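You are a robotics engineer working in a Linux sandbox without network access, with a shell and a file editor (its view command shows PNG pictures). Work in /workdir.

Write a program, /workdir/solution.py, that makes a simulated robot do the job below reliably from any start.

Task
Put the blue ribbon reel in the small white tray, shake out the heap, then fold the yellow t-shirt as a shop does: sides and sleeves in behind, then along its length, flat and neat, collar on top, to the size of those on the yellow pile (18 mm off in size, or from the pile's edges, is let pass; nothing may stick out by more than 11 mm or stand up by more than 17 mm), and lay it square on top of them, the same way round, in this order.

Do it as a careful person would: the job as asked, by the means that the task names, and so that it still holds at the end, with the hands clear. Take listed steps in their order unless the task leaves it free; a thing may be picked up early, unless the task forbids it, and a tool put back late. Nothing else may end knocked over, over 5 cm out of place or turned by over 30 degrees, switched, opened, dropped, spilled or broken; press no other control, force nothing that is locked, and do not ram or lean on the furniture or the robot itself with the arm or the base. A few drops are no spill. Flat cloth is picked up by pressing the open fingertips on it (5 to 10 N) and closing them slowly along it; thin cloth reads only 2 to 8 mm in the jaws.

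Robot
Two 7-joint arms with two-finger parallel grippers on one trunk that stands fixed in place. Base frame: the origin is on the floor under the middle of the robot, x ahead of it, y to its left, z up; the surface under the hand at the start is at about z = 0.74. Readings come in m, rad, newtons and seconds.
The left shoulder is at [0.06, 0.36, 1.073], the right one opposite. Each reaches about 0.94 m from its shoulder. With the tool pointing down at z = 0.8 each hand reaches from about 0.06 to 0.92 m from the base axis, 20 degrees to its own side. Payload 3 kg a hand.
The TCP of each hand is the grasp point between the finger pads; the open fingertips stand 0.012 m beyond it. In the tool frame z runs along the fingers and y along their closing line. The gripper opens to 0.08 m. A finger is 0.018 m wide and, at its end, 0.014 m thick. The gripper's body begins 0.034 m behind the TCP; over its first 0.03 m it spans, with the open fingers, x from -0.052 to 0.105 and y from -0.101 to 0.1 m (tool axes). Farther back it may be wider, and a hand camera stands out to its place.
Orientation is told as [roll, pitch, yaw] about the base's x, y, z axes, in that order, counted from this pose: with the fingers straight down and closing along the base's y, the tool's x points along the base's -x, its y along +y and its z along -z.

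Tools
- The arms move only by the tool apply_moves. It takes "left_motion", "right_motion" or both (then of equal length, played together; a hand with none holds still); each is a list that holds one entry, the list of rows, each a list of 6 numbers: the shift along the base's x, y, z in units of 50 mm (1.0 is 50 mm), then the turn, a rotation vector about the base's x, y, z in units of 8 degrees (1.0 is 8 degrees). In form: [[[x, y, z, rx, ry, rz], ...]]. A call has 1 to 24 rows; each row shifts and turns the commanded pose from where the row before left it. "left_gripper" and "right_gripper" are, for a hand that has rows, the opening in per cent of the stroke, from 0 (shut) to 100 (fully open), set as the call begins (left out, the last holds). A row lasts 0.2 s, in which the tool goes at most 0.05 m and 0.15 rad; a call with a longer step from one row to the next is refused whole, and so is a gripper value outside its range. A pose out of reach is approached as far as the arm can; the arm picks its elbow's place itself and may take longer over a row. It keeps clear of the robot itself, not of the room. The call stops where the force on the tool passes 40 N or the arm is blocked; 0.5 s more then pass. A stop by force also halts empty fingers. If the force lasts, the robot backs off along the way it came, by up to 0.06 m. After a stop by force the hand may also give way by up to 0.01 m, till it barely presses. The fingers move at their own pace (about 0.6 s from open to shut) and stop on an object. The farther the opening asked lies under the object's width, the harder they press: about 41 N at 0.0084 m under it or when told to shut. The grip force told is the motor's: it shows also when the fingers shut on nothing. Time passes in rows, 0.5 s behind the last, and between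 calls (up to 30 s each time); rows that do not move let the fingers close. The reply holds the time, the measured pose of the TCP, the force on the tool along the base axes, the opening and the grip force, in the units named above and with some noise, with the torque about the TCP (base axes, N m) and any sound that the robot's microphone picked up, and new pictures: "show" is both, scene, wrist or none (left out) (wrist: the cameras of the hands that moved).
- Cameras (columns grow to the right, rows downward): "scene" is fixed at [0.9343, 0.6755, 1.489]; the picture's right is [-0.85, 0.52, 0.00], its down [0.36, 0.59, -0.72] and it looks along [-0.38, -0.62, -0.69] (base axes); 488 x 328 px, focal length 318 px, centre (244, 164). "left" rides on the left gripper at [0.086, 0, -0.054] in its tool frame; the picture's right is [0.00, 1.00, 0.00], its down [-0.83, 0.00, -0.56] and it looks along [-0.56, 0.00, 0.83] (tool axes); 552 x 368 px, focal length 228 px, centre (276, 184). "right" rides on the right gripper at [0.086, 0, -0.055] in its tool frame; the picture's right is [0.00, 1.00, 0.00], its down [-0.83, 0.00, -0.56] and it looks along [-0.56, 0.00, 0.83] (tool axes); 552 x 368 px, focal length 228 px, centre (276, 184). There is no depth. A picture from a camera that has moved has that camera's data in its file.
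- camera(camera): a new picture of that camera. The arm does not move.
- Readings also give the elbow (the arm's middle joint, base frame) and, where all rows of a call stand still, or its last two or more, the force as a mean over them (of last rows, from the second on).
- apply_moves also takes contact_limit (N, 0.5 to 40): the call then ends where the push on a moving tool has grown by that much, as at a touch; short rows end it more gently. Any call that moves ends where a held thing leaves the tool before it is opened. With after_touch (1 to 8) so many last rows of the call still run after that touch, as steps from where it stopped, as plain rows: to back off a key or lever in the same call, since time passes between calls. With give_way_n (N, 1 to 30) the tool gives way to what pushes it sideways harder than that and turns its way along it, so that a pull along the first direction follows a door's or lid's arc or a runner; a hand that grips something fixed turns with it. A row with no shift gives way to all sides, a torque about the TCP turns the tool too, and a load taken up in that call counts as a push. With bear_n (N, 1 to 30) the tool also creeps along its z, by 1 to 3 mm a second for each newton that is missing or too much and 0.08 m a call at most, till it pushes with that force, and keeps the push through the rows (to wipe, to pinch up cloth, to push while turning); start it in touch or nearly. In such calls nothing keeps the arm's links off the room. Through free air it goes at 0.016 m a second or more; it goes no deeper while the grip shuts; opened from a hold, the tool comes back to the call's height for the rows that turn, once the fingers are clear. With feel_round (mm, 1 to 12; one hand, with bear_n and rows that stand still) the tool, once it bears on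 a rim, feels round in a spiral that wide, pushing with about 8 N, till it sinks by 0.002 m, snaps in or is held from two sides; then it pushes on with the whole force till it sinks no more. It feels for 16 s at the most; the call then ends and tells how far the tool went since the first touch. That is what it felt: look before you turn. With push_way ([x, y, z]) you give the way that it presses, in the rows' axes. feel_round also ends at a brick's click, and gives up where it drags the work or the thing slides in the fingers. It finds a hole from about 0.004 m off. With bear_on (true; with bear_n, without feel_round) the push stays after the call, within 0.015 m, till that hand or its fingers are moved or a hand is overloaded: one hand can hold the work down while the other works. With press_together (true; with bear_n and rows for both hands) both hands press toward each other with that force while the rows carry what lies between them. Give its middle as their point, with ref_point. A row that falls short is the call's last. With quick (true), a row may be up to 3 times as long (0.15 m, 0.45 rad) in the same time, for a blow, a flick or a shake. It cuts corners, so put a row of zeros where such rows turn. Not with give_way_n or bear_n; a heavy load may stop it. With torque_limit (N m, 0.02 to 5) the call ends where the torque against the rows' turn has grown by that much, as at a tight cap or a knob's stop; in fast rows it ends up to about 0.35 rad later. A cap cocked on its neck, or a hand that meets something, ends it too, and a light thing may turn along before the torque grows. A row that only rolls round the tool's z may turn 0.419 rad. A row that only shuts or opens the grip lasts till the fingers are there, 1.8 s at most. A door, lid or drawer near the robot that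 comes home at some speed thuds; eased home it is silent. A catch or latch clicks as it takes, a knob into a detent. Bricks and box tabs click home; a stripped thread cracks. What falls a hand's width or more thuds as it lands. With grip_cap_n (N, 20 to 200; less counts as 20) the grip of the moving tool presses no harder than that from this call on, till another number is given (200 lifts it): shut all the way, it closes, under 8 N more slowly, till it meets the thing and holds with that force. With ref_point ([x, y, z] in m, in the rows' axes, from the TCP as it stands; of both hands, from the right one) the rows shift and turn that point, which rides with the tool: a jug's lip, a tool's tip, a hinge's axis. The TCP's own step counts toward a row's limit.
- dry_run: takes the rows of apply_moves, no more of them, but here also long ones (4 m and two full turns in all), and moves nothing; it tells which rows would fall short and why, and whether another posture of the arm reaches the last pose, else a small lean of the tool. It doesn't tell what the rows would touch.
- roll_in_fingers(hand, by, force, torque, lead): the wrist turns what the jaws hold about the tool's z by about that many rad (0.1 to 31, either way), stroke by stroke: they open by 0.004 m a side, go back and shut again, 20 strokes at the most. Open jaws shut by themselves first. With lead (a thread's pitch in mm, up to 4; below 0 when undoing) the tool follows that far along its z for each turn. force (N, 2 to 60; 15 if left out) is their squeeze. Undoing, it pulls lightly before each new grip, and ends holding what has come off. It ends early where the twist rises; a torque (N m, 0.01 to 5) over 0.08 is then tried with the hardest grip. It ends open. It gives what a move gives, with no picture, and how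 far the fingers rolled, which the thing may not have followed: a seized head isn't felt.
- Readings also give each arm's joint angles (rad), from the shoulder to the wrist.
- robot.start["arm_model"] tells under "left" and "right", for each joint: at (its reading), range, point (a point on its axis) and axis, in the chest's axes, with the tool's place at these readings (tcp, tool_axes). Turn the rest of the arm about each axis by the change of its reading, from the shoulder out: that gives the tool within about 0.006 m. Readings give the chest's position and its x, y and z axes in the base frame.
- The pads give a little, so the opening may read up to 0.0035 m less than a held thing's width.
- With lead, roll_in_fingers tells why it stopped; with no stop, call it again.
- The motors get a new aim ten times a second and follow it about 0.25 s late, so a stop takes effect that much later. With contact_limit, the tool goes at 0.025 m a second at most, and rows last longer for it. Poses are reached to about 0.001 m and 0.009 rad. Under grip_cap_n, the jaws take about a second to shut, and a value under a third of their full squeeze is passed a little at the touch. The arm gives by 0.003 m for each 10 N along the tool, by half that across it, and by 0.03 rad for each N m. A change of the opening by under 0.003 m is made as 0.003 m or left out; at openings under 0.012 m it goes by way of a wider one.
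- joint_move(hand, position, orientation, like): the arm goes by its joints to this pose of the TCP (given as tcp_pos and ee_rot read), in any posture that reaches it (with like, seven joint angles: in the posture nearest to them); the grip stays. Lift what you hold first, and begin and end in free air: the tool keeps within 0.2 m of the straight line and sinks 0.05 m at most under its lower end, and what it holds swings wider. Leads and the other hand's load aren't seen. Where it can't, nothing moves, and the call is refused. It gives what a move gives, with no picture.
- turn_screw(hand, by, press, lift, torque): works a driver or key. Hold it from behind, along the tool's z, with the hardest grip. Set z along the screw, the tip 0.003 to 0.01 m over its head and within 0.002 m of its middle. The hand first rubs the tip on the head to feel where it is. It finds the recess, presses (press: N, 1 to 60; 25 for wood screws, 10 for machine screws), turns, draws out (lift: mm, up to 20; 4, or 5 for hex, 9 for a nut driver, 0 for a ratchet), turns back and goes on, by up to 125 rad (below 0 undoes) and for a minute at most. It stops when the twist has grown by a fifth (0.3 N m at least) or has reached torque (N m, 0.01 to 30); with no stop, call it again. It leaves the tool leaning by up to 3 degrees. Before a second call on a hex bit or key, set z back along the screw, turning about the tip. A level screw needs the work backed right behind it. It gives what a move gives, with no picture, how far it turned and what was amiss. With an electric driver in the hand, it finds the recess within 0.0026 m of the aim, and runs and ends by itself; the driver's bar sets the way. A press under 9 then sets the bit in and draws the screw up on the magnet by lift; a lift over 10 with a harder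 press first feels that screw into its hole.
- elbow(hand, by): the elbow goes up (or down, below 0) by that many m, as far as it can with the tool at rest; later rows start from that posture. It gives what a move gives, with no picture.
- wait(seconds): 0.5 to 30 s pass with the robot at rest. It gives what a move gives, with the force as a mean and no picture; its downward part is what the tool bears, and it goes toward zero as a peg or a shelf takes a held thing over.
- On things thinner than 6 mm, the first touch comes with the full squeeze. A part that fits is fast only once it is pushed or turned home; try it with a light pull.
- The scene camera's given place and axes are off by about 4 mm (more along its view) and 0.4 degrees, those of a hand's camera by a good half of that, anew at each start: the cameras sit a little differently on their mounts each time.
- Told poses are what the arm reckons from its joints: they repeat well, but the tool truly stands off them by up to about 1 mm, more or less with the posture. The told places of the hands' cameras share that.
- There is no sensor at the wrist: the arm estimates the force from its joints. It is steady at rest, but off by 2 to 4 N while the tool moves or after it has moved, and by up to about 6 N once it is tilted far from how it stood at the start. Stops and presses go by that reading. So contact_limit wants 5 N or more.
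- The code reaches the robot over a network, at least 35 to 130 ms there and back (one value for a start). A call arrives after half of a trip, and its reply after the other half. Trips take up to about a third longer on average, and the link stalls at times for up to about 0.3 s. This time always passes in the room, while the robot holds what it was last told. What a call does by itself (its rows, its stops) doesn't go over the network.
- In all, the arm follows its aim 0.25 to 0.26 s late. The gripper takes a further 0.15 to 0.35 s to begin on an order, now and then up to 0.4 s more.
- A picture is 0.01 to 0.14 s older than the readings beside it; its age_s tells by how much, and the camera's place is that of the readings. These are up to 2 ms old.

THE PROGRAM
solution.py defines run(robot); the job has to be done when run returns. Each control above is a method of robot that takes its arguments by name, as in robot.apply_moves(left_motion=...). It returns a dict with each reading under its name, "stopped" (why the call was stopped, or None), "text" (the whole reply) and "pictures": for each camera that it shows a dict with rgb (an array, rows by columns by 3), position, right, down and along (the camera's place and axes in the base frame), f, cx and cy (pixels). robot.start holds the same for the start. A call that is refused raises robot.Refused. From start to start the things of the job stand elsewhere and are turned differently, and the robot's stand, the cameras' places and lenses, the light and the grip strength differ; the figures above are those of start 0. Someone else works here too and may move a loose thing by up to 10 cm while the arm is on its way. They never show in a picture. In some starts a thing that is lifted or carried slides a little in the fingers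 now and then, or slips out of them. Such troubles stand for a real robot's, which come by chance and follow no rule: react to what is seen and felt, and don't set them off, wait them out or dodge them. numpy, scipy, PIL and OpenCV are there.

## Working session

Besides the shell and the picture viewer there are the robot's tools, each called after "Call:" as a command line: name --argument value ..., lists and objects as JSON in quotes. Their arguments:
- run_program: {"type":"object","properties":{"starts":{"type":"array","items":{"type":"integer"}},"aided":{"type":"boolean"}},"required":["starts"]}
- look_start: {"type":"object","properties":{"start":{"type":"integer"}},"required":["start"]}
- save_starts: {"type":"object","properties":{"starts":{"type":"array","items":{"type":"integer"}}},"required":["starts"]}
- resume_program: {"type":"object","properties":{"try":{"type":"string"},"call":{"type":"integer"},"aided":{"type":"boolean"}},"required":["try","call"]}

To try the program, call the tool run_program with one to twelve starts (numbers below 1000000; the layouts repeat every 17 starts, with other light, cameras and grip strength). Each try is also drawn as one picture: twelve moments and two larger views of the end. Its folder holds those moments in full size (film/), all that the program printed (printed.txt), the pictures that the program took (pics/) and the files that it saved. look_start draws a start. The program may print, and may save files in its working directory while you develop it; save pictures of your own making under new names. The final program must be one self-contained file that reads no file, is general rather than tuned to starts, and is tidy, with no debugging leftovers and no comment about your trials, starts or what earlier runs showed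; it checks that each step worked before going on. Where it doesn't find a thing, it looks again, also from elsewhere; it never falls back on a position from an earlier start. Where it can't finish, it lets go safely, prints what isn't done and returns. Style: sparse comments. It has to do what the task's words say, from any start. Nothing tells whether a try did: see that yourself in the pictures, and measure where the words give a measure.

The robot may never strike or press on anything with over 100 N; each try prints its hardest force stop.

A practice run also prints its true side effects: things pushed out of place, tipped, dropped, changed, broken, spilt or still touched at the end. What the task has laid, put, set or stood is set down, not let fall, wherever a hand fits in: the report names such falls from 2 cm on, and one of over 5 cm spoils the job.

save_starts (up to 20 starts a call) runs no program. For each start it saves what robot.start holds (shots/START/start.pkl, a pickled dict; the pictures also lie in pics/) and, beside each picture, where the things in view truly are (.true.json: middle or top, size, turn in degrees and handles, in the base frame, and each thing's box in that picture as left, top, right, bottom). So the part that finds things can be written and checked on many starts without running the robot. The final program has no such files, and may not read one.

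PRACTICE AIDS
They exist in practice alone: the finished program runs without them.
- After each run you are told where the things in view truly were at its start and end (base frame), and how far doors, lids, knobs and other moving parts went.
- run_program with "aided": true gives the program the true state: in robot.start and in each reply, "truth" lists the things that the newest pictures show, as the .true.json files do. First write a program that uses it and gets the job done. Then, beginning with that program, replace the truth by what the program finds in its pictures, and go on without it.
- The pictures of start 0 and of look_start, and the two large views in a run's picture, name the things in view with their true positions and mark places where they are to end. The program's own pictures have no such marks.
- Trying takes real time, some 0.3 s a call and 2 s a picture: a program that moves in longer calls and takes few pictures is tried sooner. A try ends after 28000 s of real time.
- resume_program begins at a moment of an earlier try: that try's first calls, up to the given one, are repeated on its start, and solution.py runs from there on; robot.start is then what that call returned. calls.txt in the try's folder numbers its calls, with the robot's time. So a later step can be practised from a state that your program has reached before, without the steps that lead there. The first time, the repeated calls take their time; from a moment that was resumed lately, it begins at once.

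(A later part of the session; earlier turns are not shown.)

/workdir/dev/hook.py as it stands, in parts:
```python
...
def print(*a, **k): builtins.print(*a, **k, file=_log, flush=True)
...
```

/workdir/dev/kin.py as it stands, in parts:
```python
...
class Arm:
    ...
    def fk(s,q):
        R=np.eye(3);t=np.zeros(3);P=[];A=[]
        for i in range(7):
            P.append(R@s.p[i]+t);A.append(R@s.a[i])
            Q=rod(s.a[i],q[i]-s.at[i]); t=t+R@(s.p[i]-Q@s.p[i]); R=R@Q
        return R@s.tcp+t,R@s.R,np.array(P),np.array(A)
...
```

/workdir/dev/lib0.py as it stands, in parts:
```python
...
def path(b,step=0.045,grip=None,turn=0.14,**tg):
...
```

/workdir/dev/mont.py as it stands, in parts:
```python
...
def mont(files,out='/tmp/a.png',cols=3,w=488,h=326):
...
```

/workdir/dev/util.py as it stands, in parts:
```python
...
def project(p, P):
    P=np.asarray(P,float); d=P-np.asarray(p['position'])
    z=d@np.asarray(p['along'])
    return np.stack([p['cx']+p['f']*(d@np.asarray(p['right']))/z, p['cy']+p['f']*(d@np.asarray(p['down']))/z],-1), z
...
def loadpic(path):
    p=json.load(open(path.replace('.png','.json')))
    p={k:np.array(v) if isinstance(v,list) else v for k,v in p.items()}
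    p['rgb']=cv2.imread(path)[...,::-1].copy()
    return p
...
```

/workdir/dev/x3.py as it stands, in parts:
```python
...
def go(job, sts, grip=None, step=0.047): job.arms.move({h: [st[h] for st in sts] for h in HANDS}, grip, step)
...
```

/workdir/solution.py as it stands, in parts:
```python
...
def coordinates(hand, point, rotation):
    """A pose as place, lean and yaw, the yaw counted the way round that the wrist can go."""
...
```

View /tmp/a.png

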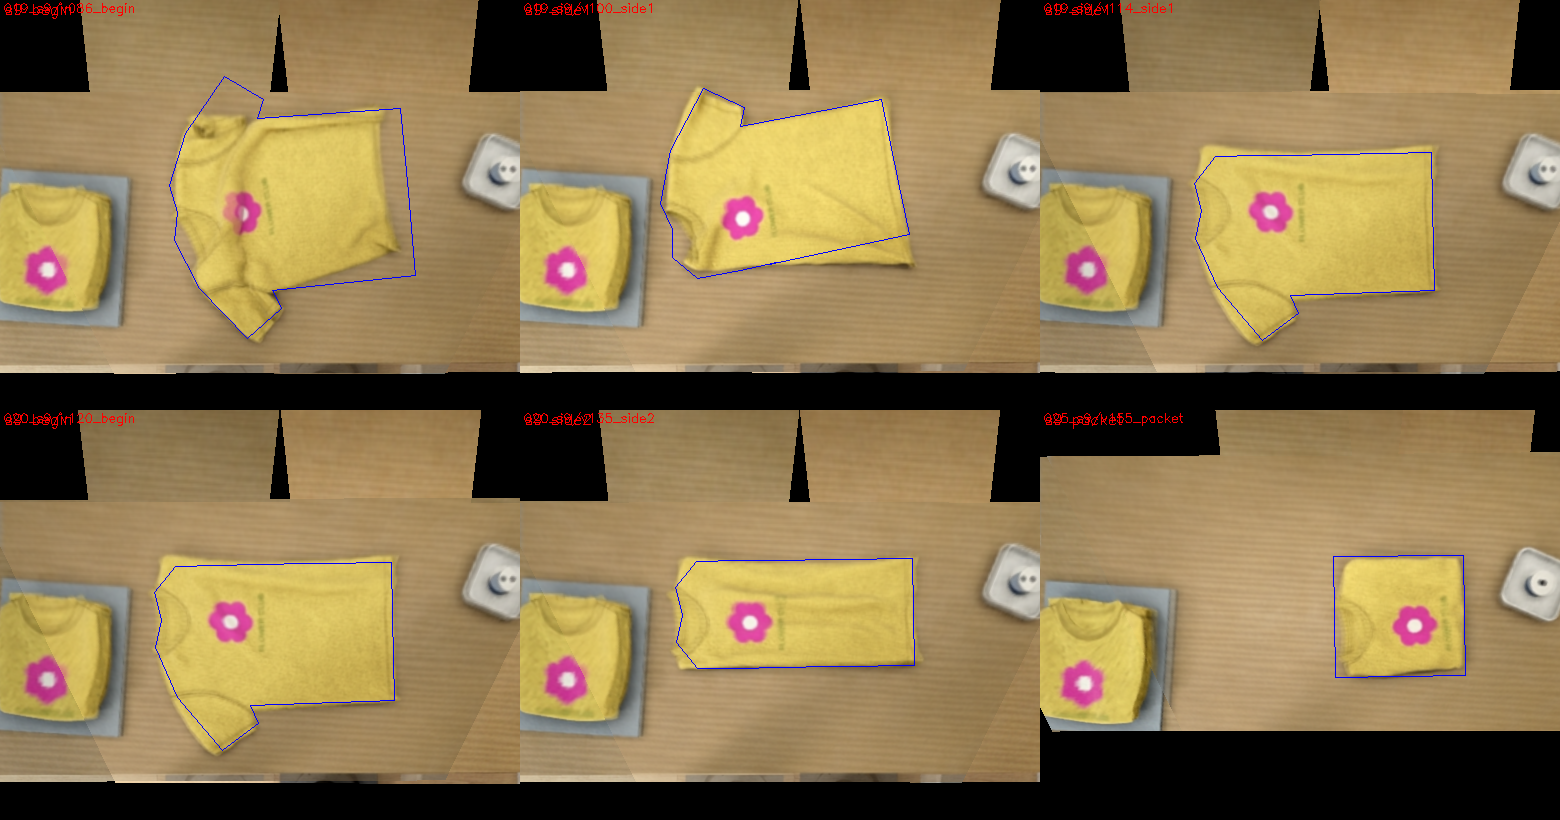

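```bash
cd /workdir; python3 - <<'E'
import sys; sys.path.insert(0,'dev')
from kin import *
L=Arm('left'); print(np.round(L.lim,2)); print(np.round(L.at,2)); print(np.round(L.p,3))
def planar(r,z,l):
    def f(v):
        q=np.array([0,v[0],0,v[1],0,v[2],0.]); x,R,_,_=L.fk(q)
        a=R[:,2]; return [x[0]-0.06-r,x[2]-z,np.arctan2(a[0],-a[2])-np.radians(l)]
    s=least_squares(f,[0,2.3,1.0]); return np.round(s.x,2)
for z in (0.755,0.9,1.15,1.27):
  for r in (0.22,0.26,0.3,0.34,0.38,0.42):
    print(z,r,[planar(r,z,l).tolist() for l in (-15,0,10,22)])
E
grep -n "did not arrive" -B4 runs/020_start9/log.txt runs/021_start9/log.txt runs/022_start9/log.txt | cut -c1-330; sed -n 18,36p runs/019_start9/log.txt | cut -c1-200
```

```text
[[-2.86  2.86]
 [-1.73  1.73]
 [-2.86  2.86]
 [ 0.1   3.04]
 [-2.86  2.86]
 [-0.58  3.12]
 [-3.65  2.08]]
[ 0.02 -0.28  0.01  2.38  0.    1.04  0.02]
[[ 0.06   0.36   1.073]
 [ 0.06   0.36   1.073]
 [-0.026  0.361  1.377]
 [ 0.053  0.36   1.4  ]
 [ 0.426  0.352  1.277]
 [ 0.426  0.352  1.277]
 [ 0.514  0.35   1.17 ]]
0.755 0.22 [[0.19, 3.04, 0.17], [0.28, 3.16, -0.3], [-2.27, 4.02, 1.21], [-2.02, 4.05, 0.73]]
0.755 0.26 [[0.22, 2.93, 0.25], [0.27, 3.06, -0.19], [0.4, 3.11, -0.55], [-2.29, 4.11, 0.94]]
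0.755 0.3 [[0.27, 2.81, 0.32], [0.29, 2.96, -0.1], [0.38, 3.02, -0.43], [0.57, 3.04, -0.85]]
0.755 0.34 [[0.32, 2.69, 0.39], [0.32, 2.84, -0.02], [0.38, 2.91, -0.33], [0.53, 2.95, -0.72]]
0.755 0.38 [[0.37, 2.57, 0.46], [0.36, 2.73, 0.06], [0.4, 2.8, -0.24], [0.52, 2.85, -0.61]]
0.755 0.42 [[0.43, 2.44, 0.53], [0.4, 2.61, 0.13], [0.43, 2.69, -0.15], [0.52, 2.75, -0.52]]
0.9 0.22 [[-0.59, 3.09, 0.9], [-0.84, 3.27, 0.71], [-1.04, 3.4, 0.61], [-1.6, 3.61, 0.75]]
0.9 0.26 [[-0.42, 2.97, 0.86], [-0.6, 3.15, 0.59], [-0.69, 3.27, 0.39], [-0.71, 3.39, 0.08]]
0.9 0.3 [[-0.29, 2.85, 0.84], [-0.43, 3.03, 0.54], [-0.48, 3.14, 0.3], [-0.46, 3.26, -0.04]]
0.9 0.34 [[-0.17, 2.73, 0.84], [-0.29, 2.91, 0.52], [-0.33, 3.02, 0.27], [-0.3, 3.13, -0.07]]
0.9 0.38 [[-0.06, 2.6, 0.86], [-0.17, 2.79, 0.52], [-0.2, 2.9, 0.27], [-0.18, 3.01, -0.07]]
0.9 0.42 [[0.04, 2.47, 0.89], [-0.06, 2.66, 0.54], [-0.1, 2.77, 0.29], [-0.08, 2.89, -0.05]]
1.15 0.22 [[-0.92, 2.59, 1.73], [-1.14, 2.73, 1.56], [-1.3, 2.82, 1.44], [-1.5, 2.94, 1.32]]
1.15 0.26 [[-0.78, 2.52, 1.66], [-0.99, 2.67, 1.46], [-1.13, 2.77, 1.33], [-1.31, 2.9, 1.17]]
1.15 0.3 [[-0.65, 2.43, 1.61], [-0.84, 2.59, 1.39], [-0.97, 2.71, 1.23], [-1.13, 2.85, 1.04]]
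1.15 0.34 [[-0.52, 2.34, 1.58], [-0.7, 2.51, 1.33], [-0.82, 2.63, 1.16], [-0.96, 2.78, 0.94]]
1.15 0.38 [[-0.39, 2.23, 1.56], [-0.57, 2.42, 1.29], [-0.68, 2.54, 1.1], [-0.8, 2.69, 0.87]]
1.15 0.42 [[-0.27, 2.12, 1.55], [-0.44, 2.31, 1.26], [-0.54, 2.45, 1.06], [-0.65, 2.6, 0.81]]
1.27 0.22 [[-0.83, 2.23, 2.0], [-1.01, 2.36, 1.8], [-1.14, 2.45, 1.66], [-1.3, 2.57, 1.48]]
1.27 0.26 [[-0.71, 2.16, 1.95], [-0.89, 2.31, 1.73], [-1.02, 2.41, 1.58], [-1.17, 2.54, 1.39]]
1.27 0.3 [[-0.59, 2.09, 1.91], [-0.77, 2.25, 1.67], [-0.9, 2.36, 1.51], [-1.04, 2.5, 1.3]]
1.27 0.34 [[-0.47, 2.0, 1.88], [-0.65, 2.17, 1.62], [-0.77, 2.29, 1.45], [-0.91, 2.44, 1.23]]
1.27 0.38 [[-0.36, 1.89, 1.86], [-0.54, 2.09, 1.59], [-0.65, 2.22, 1.4], [-0.78, 2.38, 1.16]]
1.27 0.42 [[-0.23, 1.78, 1.86], [-0.42, 1.99, 1.57], [-0.53, 2.13, 1.37], [-0.66, 2.3, 1.12]]
runs/020_start9/log.txt-26-TRUE p side2 yellow t-shirt {'own_corners': [[0.531, -0.272, 0.742], [0.636, -0.262, 0.742], [0.549, 0.122, 0.741], [0.596, 0.108, 0.745]], 'neck': [0.553, 0.21, 0.742], 'lies_open': 0.54, 'top_z': 0.767, 'centre': [0.569, -0.009, 0.747], 'corners': [[0.461, 0.201, 0.746], [0.469, -0.27, 0.745], [0.679
runs/020_start9/log.txt-27-side2 Lie(centre=array([ 0.57172642, -0.03038724]), yaw=np.float64(90.7001421523317), match=np.float64(0.9353448275862069), overlap=np.float64(0.9377914205781784)) pink 1026
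runs/020_start9/log.txt-28-Box(centre=array([ 0.57287656, -0.02896403]), yaw=np.float64(90.2616271674633), size=array([0.48965699, 0.22022602])) [0.11425992 0.10652192] [0.09287723 0.09721338]
runs/020_start9/log.txt-29-  #136 t=288.0 {'left_gripper': 60.0, 'right_gripper': 60.0} l [0.423, 0.01, 1.047] [-1, 2, -35] F[-0.1, 1.0, -0.8] g0.0480 r [0.68, -0.065, 1.039] [2, 1, 111] F[0.1, 1.5, 1.1] g0.0477  left hand out of reach, approached as far as the arm can: row 14 (row 14: the arm would meet the other arm; short by 
runs/020_start9/log.txt:30:TROUBLE the left hand did not arrive
--
runs/022_start9/log.txt-14-  #148 t=312.6 {} l [0.451, 0.05, 0.782] [22, -8, -93] F[1.3, 0.3, -0.7] g0.0045 r [0.45, -0.13, 0.782] [-22, -7, 93] F[-1.4, 1.2, -0.2] g0.0035  
runs/022_start9/log.txt-15-  #149 t=0.0 camera {'camera': 'scene'}
runs/022_start9/log.txt-16-  #150 t=315.4 {'left_gripper': 45.0, 'right_gripper': 45.0} l [0.451, 0.05, 0.782] [22, -8, -93] F[0.8, 0.4, -1.3] g0.0355 r [0.45, -0.129, 0.782] [-22, -7, 93] F[-0.3, -0.1, 1.2] g0.0355  
runs/022_start9/log.txt-17-  #151 t=318.2 {} l [0.42, 0.051, 0.893] [0, 0, -90] F[-0.2, -1.1, -1.4] g0.0355 r [0.415, -0.129, 0.871] [-7, -3, 91] F[-0.2, 0.1, 1.2] g0.0355  right hand out of reach, approached as far as the arm can: row 7 (row 7: joint 6, 7 at its end (1 is at the shoulder); short by 0.022 m and 0.122 rad)
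runs/022_start9/log.txt:18:TROUBLE the right hand did not arrive
  #98 t=212.7 {'left_gripper': 100.0, 'right_gripper': 100.0} l [0.45, 0.16, 1.22] [0, 10, 0] F[-0.9, -0.5, -2.2] g0.0798 r [0.45, -0.24, 1.22] [0, 10, 0] F[0.2, 0.4, 0.6] g0.0800  
  #99 camera left
  #100 camera right
TRUE p side1 yellow t-shirt {'own_corners': [[0.446, -0.266, 0.749], [0.772, -0.203, 0.753], [0.781, 0.17, 0.756], [0.587, 0.09, 0.741]], 'neck': [0.51, 0.188, 0.742], 'lies_open': 0.76, 'top_z': 0.77
side1 Lie(centre=array([ 0.56620988, -0.00634467]), yaw=np.float64(101.7500586795822), match=np.float64(0.7954545454545454), overlap=np.float64(0.8841455119309989)) pink 1024
[array([0.63296877, 0.20058648]), array([ 0.7169714 , -0.20326969])]
  #101 t=216.5 {'left_gripper': 45.0, 'right_gripper': 45.0} l [0.633, 0.2, 0.95] [0, 0, -78] F[1.0, 0.5, 0.5] g0.0363 r [0.718, -0.204, 0.95] [0, 0, 102] F[-0.8, 0.5, 0.2] g0.0355  
  #102 t=217.9 {'left_gripper': 45.0, 'right_gripper': 45.0} l [0.633, 0.201, 0.768] [0, 0, -78] F[0.4, -0.3, -0.3] g0.0363 r [0.718, -0.204, 0.769] [0, 0, 102] F[-0.1, 0.8, -0.4] g0.0355  
  #103 t=219.8 {'bear_n': 7} l [0.633, 0.201, 0.756] [0, 0, -78] F[-0.4, 0.6, 2.3] g0.0363 r [0.718, -0.204, 0.756] [0, 0, 102] F[-1.1, -1.9, 3.4] g0.0355  
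  #104 t=226.6 {'bear_n': 7, 'left_gripper': 0.0, 'right_gripper': 0.0} l [0.633, 0.201, 0.755] [0, 0, -78] F[-2.4, 0.3, 6.8] g0.0038 r [0.718, -0.203, 0.755] [0, 0, 102] F[0.2, 1.4, 7.2] g0.0037  
  #105 t=230.1 {} l [0.499, 0.17, 1.167] [0, 0, -90] F[1.8, 0.6, -2.3] g0.0038 r [0.499, -0.251, 1.166] [1, 0, 90] F[-1.5, -0.1, 0.7] g0.0037  
  #106 t=232.7 {'quick': True} l [0.5, 0.171, 1.167] [0, 0, -90] F[-0.8, -0.6, -1.4] g0.0038 r [0.499, -0.25, 1.167] [0, 0, 90] F[1.2, 0.0, 1.0] g0.0037  
  #107 t=235.5 {} l [0.262, 0.17, 1.134] [0, 0, -90] F[-0.9, -1.2, -0.9] g0.0038 r [0.263, -0.25, 1.135] [0, 0, 90] F[-0.3, 0.5, -0.9] g0.0037  
  #108 t=237.7 {} l [0.262, 0.17, 1.134] [0, 0, -90] F[-0.8, -1.3, -1.0] g0.0038 r [0.262, -0.25, 1.134] [0, 0, 90] F[1.8, -0.8, 0.3] g0.0037  
  #109 t=241.7 {} l [0.672, 0.169, 0.771] [-22, 0, -90] F[-0.7, 0.3, 0.4] g0.0038 r [0.672, -0.249, 0.77] [22, 0, 90] F[-1.7, -0.3, 0.2] g0.0037  
  #110 t=243.7 {'left_gripper': 30.0, 'right_gripper': 30.0} l [0.672, 0.17, 0.771] [-22, 0, -90] F[-0.8, 0.1, 0.0] g0.0238 r [0.673, -0.25, 0.77] [22, 0, 90] F[-1.1, -0.8, -0.4] g0.0237  
  #111 t=245.8 {} l [0.702, 0.17, 0.88] [0, 0, -90] F[0.9, 0.1, -0.4] g0.0238 r [0.702, -0.25, 0.881] [0, 0, 90] F[0.9, -2.0, -1.6] g0.0237  
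  #112 t=249.0 {'left_gripper': 100.0, 'right_gripper': 100.0} l [0.45, 0.16, 1.22] [0, 10, 0] F[-0.2, 0.5, -0.5] g0.0798 r [0.45, -0.24, 1.22] [0, 10, 0] F[0.4, 0.3, 0.3] g0.0800  
  #113 camera left
```

```bash
cd /workdir; python3 - <<'E'
import sys,pickle; sys.path.insert(0,'dev')
from util import *; from mont import mont
ims=[]
for s in (3,10,15,16,12,2):
    S=pickle.load(open(f'shots/{s}/start.pkl','rb')); p=loadpic(f'shots/{s}/pics/000_scene.png')
    t=np.array(S['left_tcp_pos']); 
    uv,_=project(p,t+[0,0,0.04]); u,v=uv.astype(int); K=4
    im=cv2.resize(np.pad(p['rgb'],((80,80),(80,80),(0,0)))[v:v+160,u:u+160],None,fx=K,fy=K,interpolation=cv2.INTER_CUBIC)[...,::-1].copy()
    for h,c in ((0.034,(0,0,255)),(0.05,(0,255,0)),(0.064,(255,0,0))):
        q,_=project(p,t+np.array([[0.052,0.015,h],[0.052,-0.015,h],[0.03,-0.015,h],[0.03,0.015,h]]))
        cv2.polylines(im,[((q-[u-80,v-80])*K).astype('i4')],True,c,1)
    q,_=project(p,t+np.array([[0,0.047,-0.012],[0,-0.047,-0.012],[-0.086,0,0.054]]))
    for w in q: cv2.circle(im,tuple(((w-[u-80,v-80])*K).astype(int).tolist()),4,(0,255,255),-1)
    ims.append(im)
mont(ims,cols=3,w=560,h=560)
E
```

```text
(no output)
```

View /tmp/a.png

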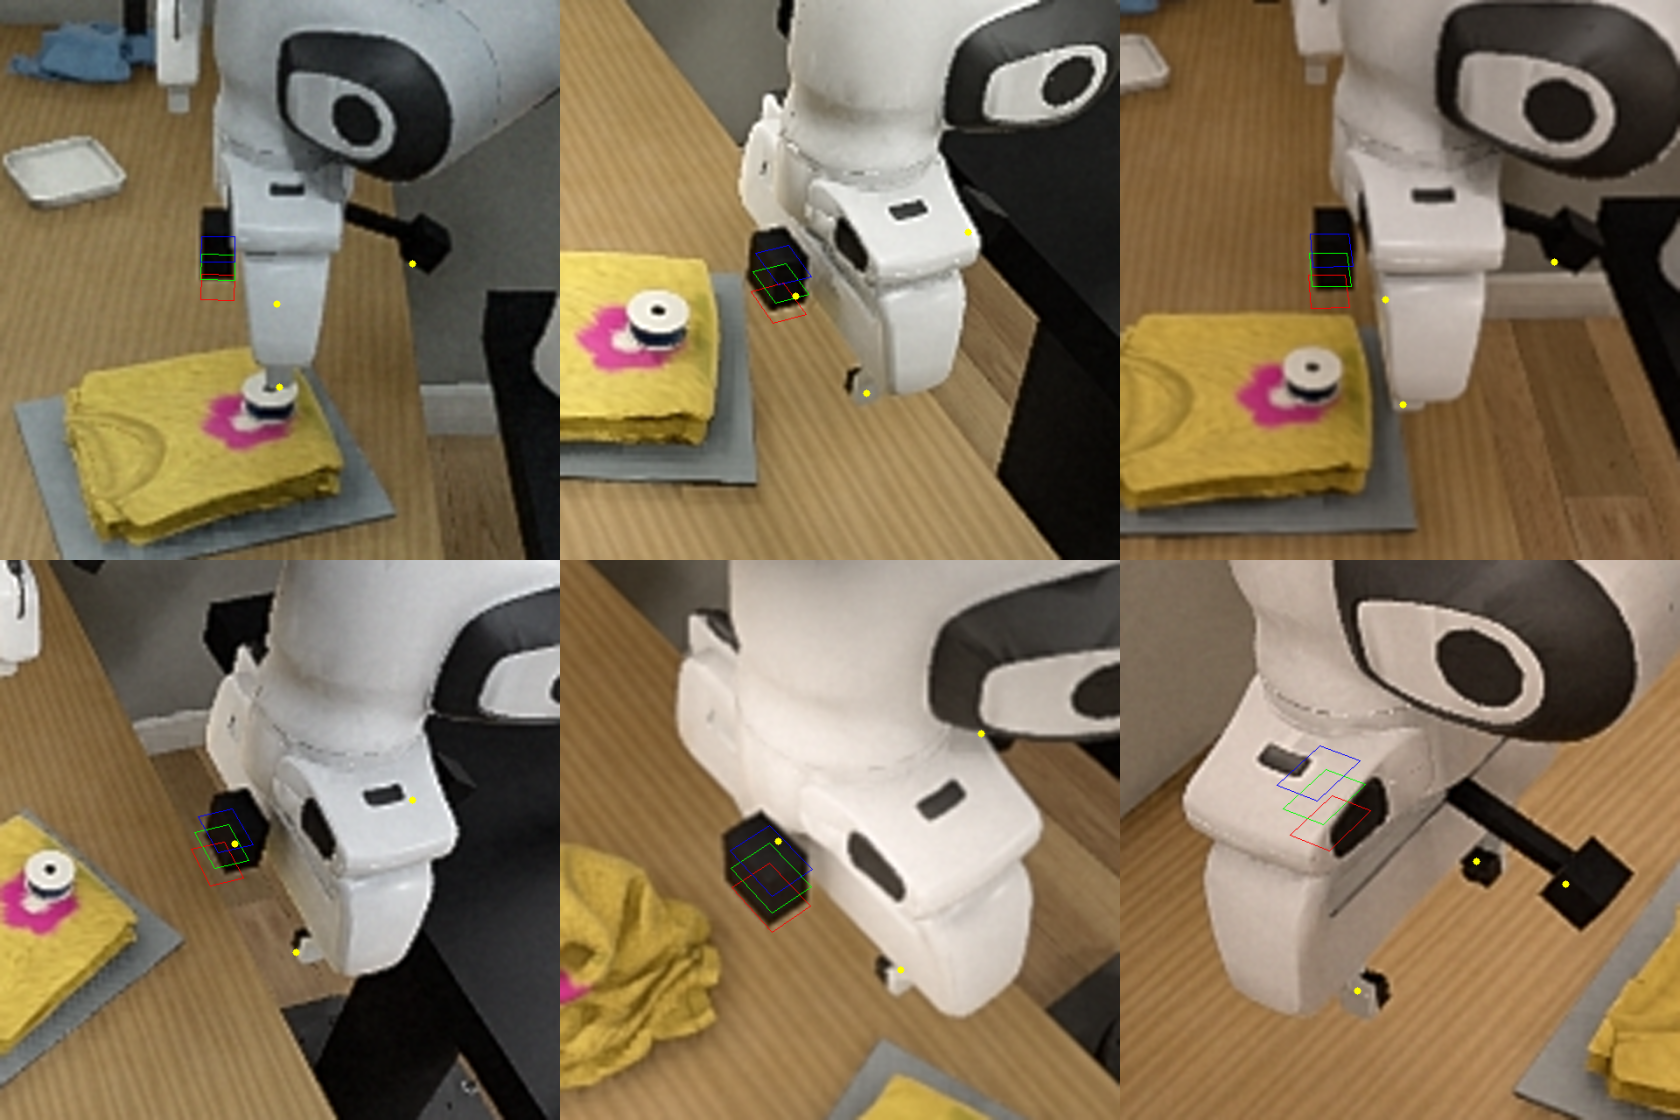

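```bash
cd /workdir; mkdir -p dev/old; cp -r src dev/old/src_v1; cat > src/a_motion.py <<'E'
"""Put the reel in the tray, shake out the yellow t-shirt, fold it and lay it on the pile."""
from collections import namedtuple

import cv2
import numpy as np
from scipy.spatial import cKDTree
from scipy.spatial.transform import Rotation

HANDS = ("left", "right")
SIDE = {"left": 1, "right": -1}
TABLE = 0.74
TIP = 0.012
UP = np.array([0.0, 0.0, 1.0])
STILL = np.zeros(6)
ROW_UNITS = np.array([0.05] * 3 + [np.radians(8)] * 3)


class Trouble(Exception):
    """A step did not work out."""


def other(hand):
    return "left" if hand == "right" else "right"


def hand_on(side):
    return "left" if side > 0 else "right"


def heading(degrees):
    return np.array([np.cos(np.radians(degrees)), np.sin(np.radians(degrees))])


def bearing(vector):
    return float(np.degrees(np.arctan2(vector[1], vector[0])))


def length(vectors):
    return np.linalg.norm(vectors, axis=-1)


def unit(vector):
    return np.asarray(vector, float) / max(length(vector), 1e-9)


def wrap(degrees, period=360):
    return (degrees + period / 2) % period - period / 2


def at(point, z):
    return np.array([point[0], point[1], z])


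def turned(yaw=0.0, lean=0.0, towards=None):
    """Tool turned by yaw, its fingers leaning towards a bearing (by default that of the yaw)."""
    way = heading(yaw if towards is None else towards)
    tilt = Rotation.from_rotvec(np.multiply.outer(np.radians(lean), [way[1], -way[0], 0]))
    return tilt * Rotation.from_euler("z", yaw, degrees=True)


def from_shoulder(hand, point):
    return np.asarray(point) - np.array([0.06, 0.36 * SIDE[hand], 1.073])[:np.shape(point)[-1]]


def strain(hand, point, rotation):
    """How near the arm is to being stretched out or doubled up in a pose; 1 is its limit."""
    axis = rotation.apply(-UP)
    wrist = from_shoulder(hand, point) - 0.21 * axis
    axial, radial = np.sum(wrist * axis, -1), length(np.cross(wrist, axis)) - 0.088
    span = np.hypot(axial, radial)
    bend = np.arctan2(radial, axial) - np.arccos(np.clip((span ** 2 + 0.0476) / (0.786 * span), -1, 1))
    return np.max([span / 0.7, 1.315 - span / 0.7, 0.915 - bend / 3.5], 0)


def level(hand, point, yaw, best=0, least=-34, most=18):
    """Pose with both fingertips at one height, leaning as near to the best as the arm allows."""
    leans = np.arange(least, most + 1)
    costs = np.maximum(strain(hand, point, turned(yaw, leans)), 0.98) + 2e-4 * np.abs(leans - best)
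    return np.asarray(point, float), turned(yaw, leans[np.argmin(costs)])


def stage_of(hand, point, rotation):
    """A pose as place, lean and yaw, the yaw counted the way round that the wrist can go."""
    axis = rotation.apply(UP)
    lean = unit(np.cross(UP, axis)) * np.arccos(np.clip(axis[2], -1, 1))
    yaw = np.degrees((Rotation.from_rotvec(-lean) * rotation).as_rotvec()[2])
    middle = -40 * SIDE[hand]
    return np.r_[point, lean[:2], np.radians(middle + wrap(yaw - middle))]


def rotation_of(stages):
    return Rotation.from_rotvec(stages[..., 3:] * [1, 1, 0]) * Rotation.from_rotvec(stages[..., 3:] * [0, 0, 1])


def eased(hand, stage):
    """The stage, leaned to or from the shoulder as far as the arm needs."""
    out = unit(from_shoulder(hand, stage[:2]))
    extra = np.radians(np.arange(-35, 55, 0.5))
    choices = stage + np.outer(extra, [0, 0, 0, out[1], -out[0], 0])
    costs = np.maximum(strain(hand, stage[:3], rotation_of(choices)), 0.985) + 1e-3 * np.abs(extra)
    return choices[np.argmin(costs)]


def rows_between(stages):
    turns = rotation_of(stages)
    return np.hstack([np.diff(stages[:, :3], axis=0), (turns[1:] * turns[:-1].inv()).as_rotvec()])


def lifted(poses, z):
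    return {hand: (at(point, z), rotation) for hand, (point, rotation) in poses.items()}


class Arms:
    """Moves, grips and pictures. A station is {hand: (point, rotation or None)} in base coordinates."""

    def __init__(self, robot):
        self.robot = robot
        self.state = robot.wait(seconds=0.5)

    def position(self, hand):
        return np.array(self.state[hand + "_tcp_pos"])

    def rotation(self, hand):
        return Rotation.from_euler("xyz", self.state[hand + "_ee_rot"])

    def gap(self, hand):
        return self.state[hand + "_finger_gap"]

    def holding(self, hands):
        return all(0.0008 < self.gap(hand) < 0.02 for hand in hands)

    def picture(self, camera):
        return self.robot.camera(camera=camera)["pictures"][camera]

    def play(self, rows, grip=None, **options):
        """Run rows (m, rad) for one or both hands; returns why they were stopped, if they were."""
        for first in range(0, max(map(len, rows.values())), 24):
            call = dict(options)
            for hand, steps in rows.items():
                call[hand + "_motion"] = [(np.array(steps[first:first + 24]) / ROW_UNITS).tolist()]
                if grip is not None:
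                    call[hand + "_gripper"] = float(grip)
            try:
                self.state = self.robot.apply_moves(**call)
            except self.robot.Refused as refusal:
                raise Trouble(f"a move was refused: {refusal}") from refusal
            if self.state["stopped"]:
                return self.state["stopped"]
        return None

    def track(self, stations, step):
        """Stages for each hand from where it is through the stations, one for each row."""
        now = {hand: stage_of(hand, self.position(hand), self.rotation(hand)) for hand in stations[0]}
        track = {hand: [stage] for hand, stage in now.items()}
        for station in stations:
            legs = {}
            for hand, (point, rotation) in station.items():
                goal = np.r_[point, now[hand][3:]] if rotation is None else stage_of(hand, point, rotation)
                between = np.linspace(now[hand], goal, 13)[1:]
                legs[hand] = np.array([track[hand][-1]] + [eased(hand, stage) for stage in between])
                now[hand] = goal
            rows = np.array([rows_between(leg) for leg in legs.values()])
            effort = np.maximum(length(rows[..., :3]) / step, length(rows[..., 3:]) / 0.135).max(0)
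            spent = np.r_[0, np.cumsum(effort + 1e-6)]
            marks = np.linspace(0, spent[-1], int(np.ceil(spent[-1])) + 1)[1:]
            for hand, leg in legs.items():
                track[hand] += list(np.column_stack([np.interp(marks, spent, values) for values in leg.T]))
        return {hand: np.array(stages) for hand, stages in track.items()}

    def move(self, *stations, grip=None, step=0.047, **options):
        """Go through the stations and check the arrival."""
        track = self.track(stations, step)
        stopped = self.play({hand: rows_between(stages) for hand, stages in track.items()}, grip, **options)
        if stopped:
            raise Trouble(f"a move was stopped: {stopped}")
        for hand, stages in track.items():
            twist = (rotation_of(stages[-1]) * self.rotation(hand).inv()).magnitude()
            if length(stages[-1, :3] - self.position(hand)) > 0.015 or twist > 0.25:
                raise Trouble(f"the {hand} hand did not arrive")

    def carry(self, *stations, step=0.047):
        self.move(*stations, step=step)
        if not self.holding(stations[0]):
            raise Trouble("the shirt slipped out of a hand")

    def shifted(self, shift, hands=HANDS):
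        return {hand: (self.position(hand) + shift, None) for hand in hands}

    def grip(self, hands, opening, rows=4, **options):
        return self.play({hand: [STILL] * rows for hand in hands}, opening, **options)

    def rise(self, hands, z, grip=None):
        low = {hand: (at(self.position(hand), z), None) for hand in hands if self.position(hand)[2] < z - 0.01}
        if low:
            self.move(low, grip=grip)

    def right_elbows(self):
        """Bring elbows that have wandered sideways back over their arms."""
        for hand in HANDS:
            across = heading(bearing(from_shoulder(hand, self.position(hand))) + 90)
            if abs(from_shoulder(hand, self.state[hand + "_elbow"])[:2] @ across) > 0.06:
                self.state = self.robot.elbow(hand=hand, by=0.3)

    def reset(self, hand):
        """Take the arm by its joints to a plain posture in front of its shoulder."""
        try:
            self.state = self.robot.joint_move(hand=hand, position=[0.5, 0.36 * SIDE[hand], 1.07],
                                               orientation=[0, 0, 0], like=[0, -0.3, 0, 2.4, 0, 1.0, 0])
        except self.robot.Refused as refusal:
            print(f"The {hand} arm keeps its posture: {refusal}")

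    def pinch(self, poses, opening, clear=0.016, force=7):
        """Press the open fingertips on the cloth and close them along it."""
        def above(height):
            return {hand: (point + rotation.apply(UP) * height / rotation.apply(UP)[2], rotation)
                    for hand, (point, rotation) in poses.items()}

        self.move(above(0.11), above(clear), grip=opening)
        self.grip(poses, None, int(1 + clear / 0.003), bear_n=force)
        if any(self.state[hand + "_ft_force"][2] < 2 for hand in poses):
            self.grip(poses, None, 3, bear_n=force)
        self.grip(poses, 0, bear_n=force)
        if not self.holding(poses):
            raise Trouble("a pinch came up empty")

    def shake(self, hands, times=2):
        swing = np.array([0.05, 0, 0.075, 0, 0, 0])
        rows = [-swing, STILL, swing, STILL] * times + [STILL] * 2
        self.play({hand: rows for hand in hands}, quick=True)
        if not self.holding(hands):
            raise Trouble("the shirt slipped out of a hand")
E
python3 - <<'E'
import re
s=open('/workdir/src/b_vision.py').read()
c=open('/workdir/src/c_cloth.py').read()
print(len(s),len(c))
E
ls runs/011_start0/pics runs/015_start9/pics | head -60; sed -n 1,12p runs/011_start0/log.txt | cut -c1-200
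```

```text
6898 3941
runs/011_start0/pics:
000_left.json
000_left.png
000_right.json
000_right.png
000_scene.json
000_scene.png
002_left.json
002_left.png
003_right.json
003_right.png

runs/015_start9/pics:
000_left.json
000_left.png
000_right.json
000_right.png
000_scene.json
000_scene.png
003_left.json
003_left.png
004_right.json
004_right.png
008_right.json
008_right.png
010_right.json
010_right.png
013_right.json
013_right.png
015_right.json
015_right.png
021_right.json
021_right.png
023_right.json
023_right.png
029_right.json
029_right.png
032_right.json
032_right.png
034_left.json
034_left.png
035_right.json
035_right.png
063_left.json
063_left.png
064_right.json
064_right.png
084_left.json
084_left.png
085_right.json
085_right.png
104_left.json
104_left.png
105_right.json
105_right.png
124_left.json
124_left.png
125_right.json
125_right.png
 | t=1.6 | l [0.4504, 0.2804, 1.2199] rot [ 0. 10.  0.] F [-0.2, 0.7, -0.1] gap 0.0800 | r [0.4503, -0.2798, 1.2197] rot [ 0. 10.  0.] F [0.9, -0.2, 1.1] gap 0.0800
 | t=5.0 | l [0.4502, 0.4495, 1.1001] rot [ -0.   0. -90.] F [0.2, -0.5, 0.5] gap 0.0800 | r [0.4991, -0.3004, 0.9998] rot [-0.  0. 90.] F [0.6, -0.5, -0.6] gap 0.0800
90 0.755 -0.45 {'stopped': None, 'right hand would fall short': "row 14 (row 14: the arm would meet the robot's body; short by 0.02 m and 0.0 rad; no clear posture reaches the last pose from here; it 
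90 0.755 -0.35  right hand would fall short: row 11, 12, 13, 14 (row 11: joint 4, 6 at its end (1 is at the shoulder); short by 0.012 m and 0.0 rad; no clear posture reaches the last pose from here)
90 0.755 -0.25  right hand would fall short: row 14 (row 14: the arm would meet the robot's body; short by 0.018 m and 0.0 rad; no clear posture reaches the last pose from here; it does with the tool 
90 0.755 -0.15  right hand would fall short: row 14 (row 14: the arm would meet the robot's body; short by 0.018 m and 0.0 rad; no clear posture reaches the last pose from here; it does with the tool 
90 0.755 -0.05  right hand would fall short: row 14 (row 14: the arm would meet the robot's body; short by 0.018 m and 0.0 rad; no clear posture reaches the last pose from here; it does with the tool 
90 0.755 0.1  right hand would fall short: row 14 (row 14: the arm would meet the robot's body; short by 0.018 m and 0.0 rad; no clear posture reaches the last pose from here; it does with the tool tu
90 1.0 -0.45  right hand would fall short: row 12, 13, 14 (row 12: joint 2, 4 at its end (1 is at the shoulder); short by 0.01 m and 0.0 rad; no clear posture reaches the last pose from here; it does 
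90 1.0 -0.35  right hand would fall short: row 11, 12, 13, 14 (row 11: the arm would meet the robot's body; short by 0.02 m and 0.0 rad; no clear posture reaches the last pose from here; it does with 
90 1.0 -0.25  right hand would fall short: row 13, 14 (row 13: joint 2, 4 at its end (1 is at the shoulder); short by 0.017 m and 0.0 rad; no clear posture reaches the last pose from here; it does wit
90 1.0 -0.15  every row is in reach
```

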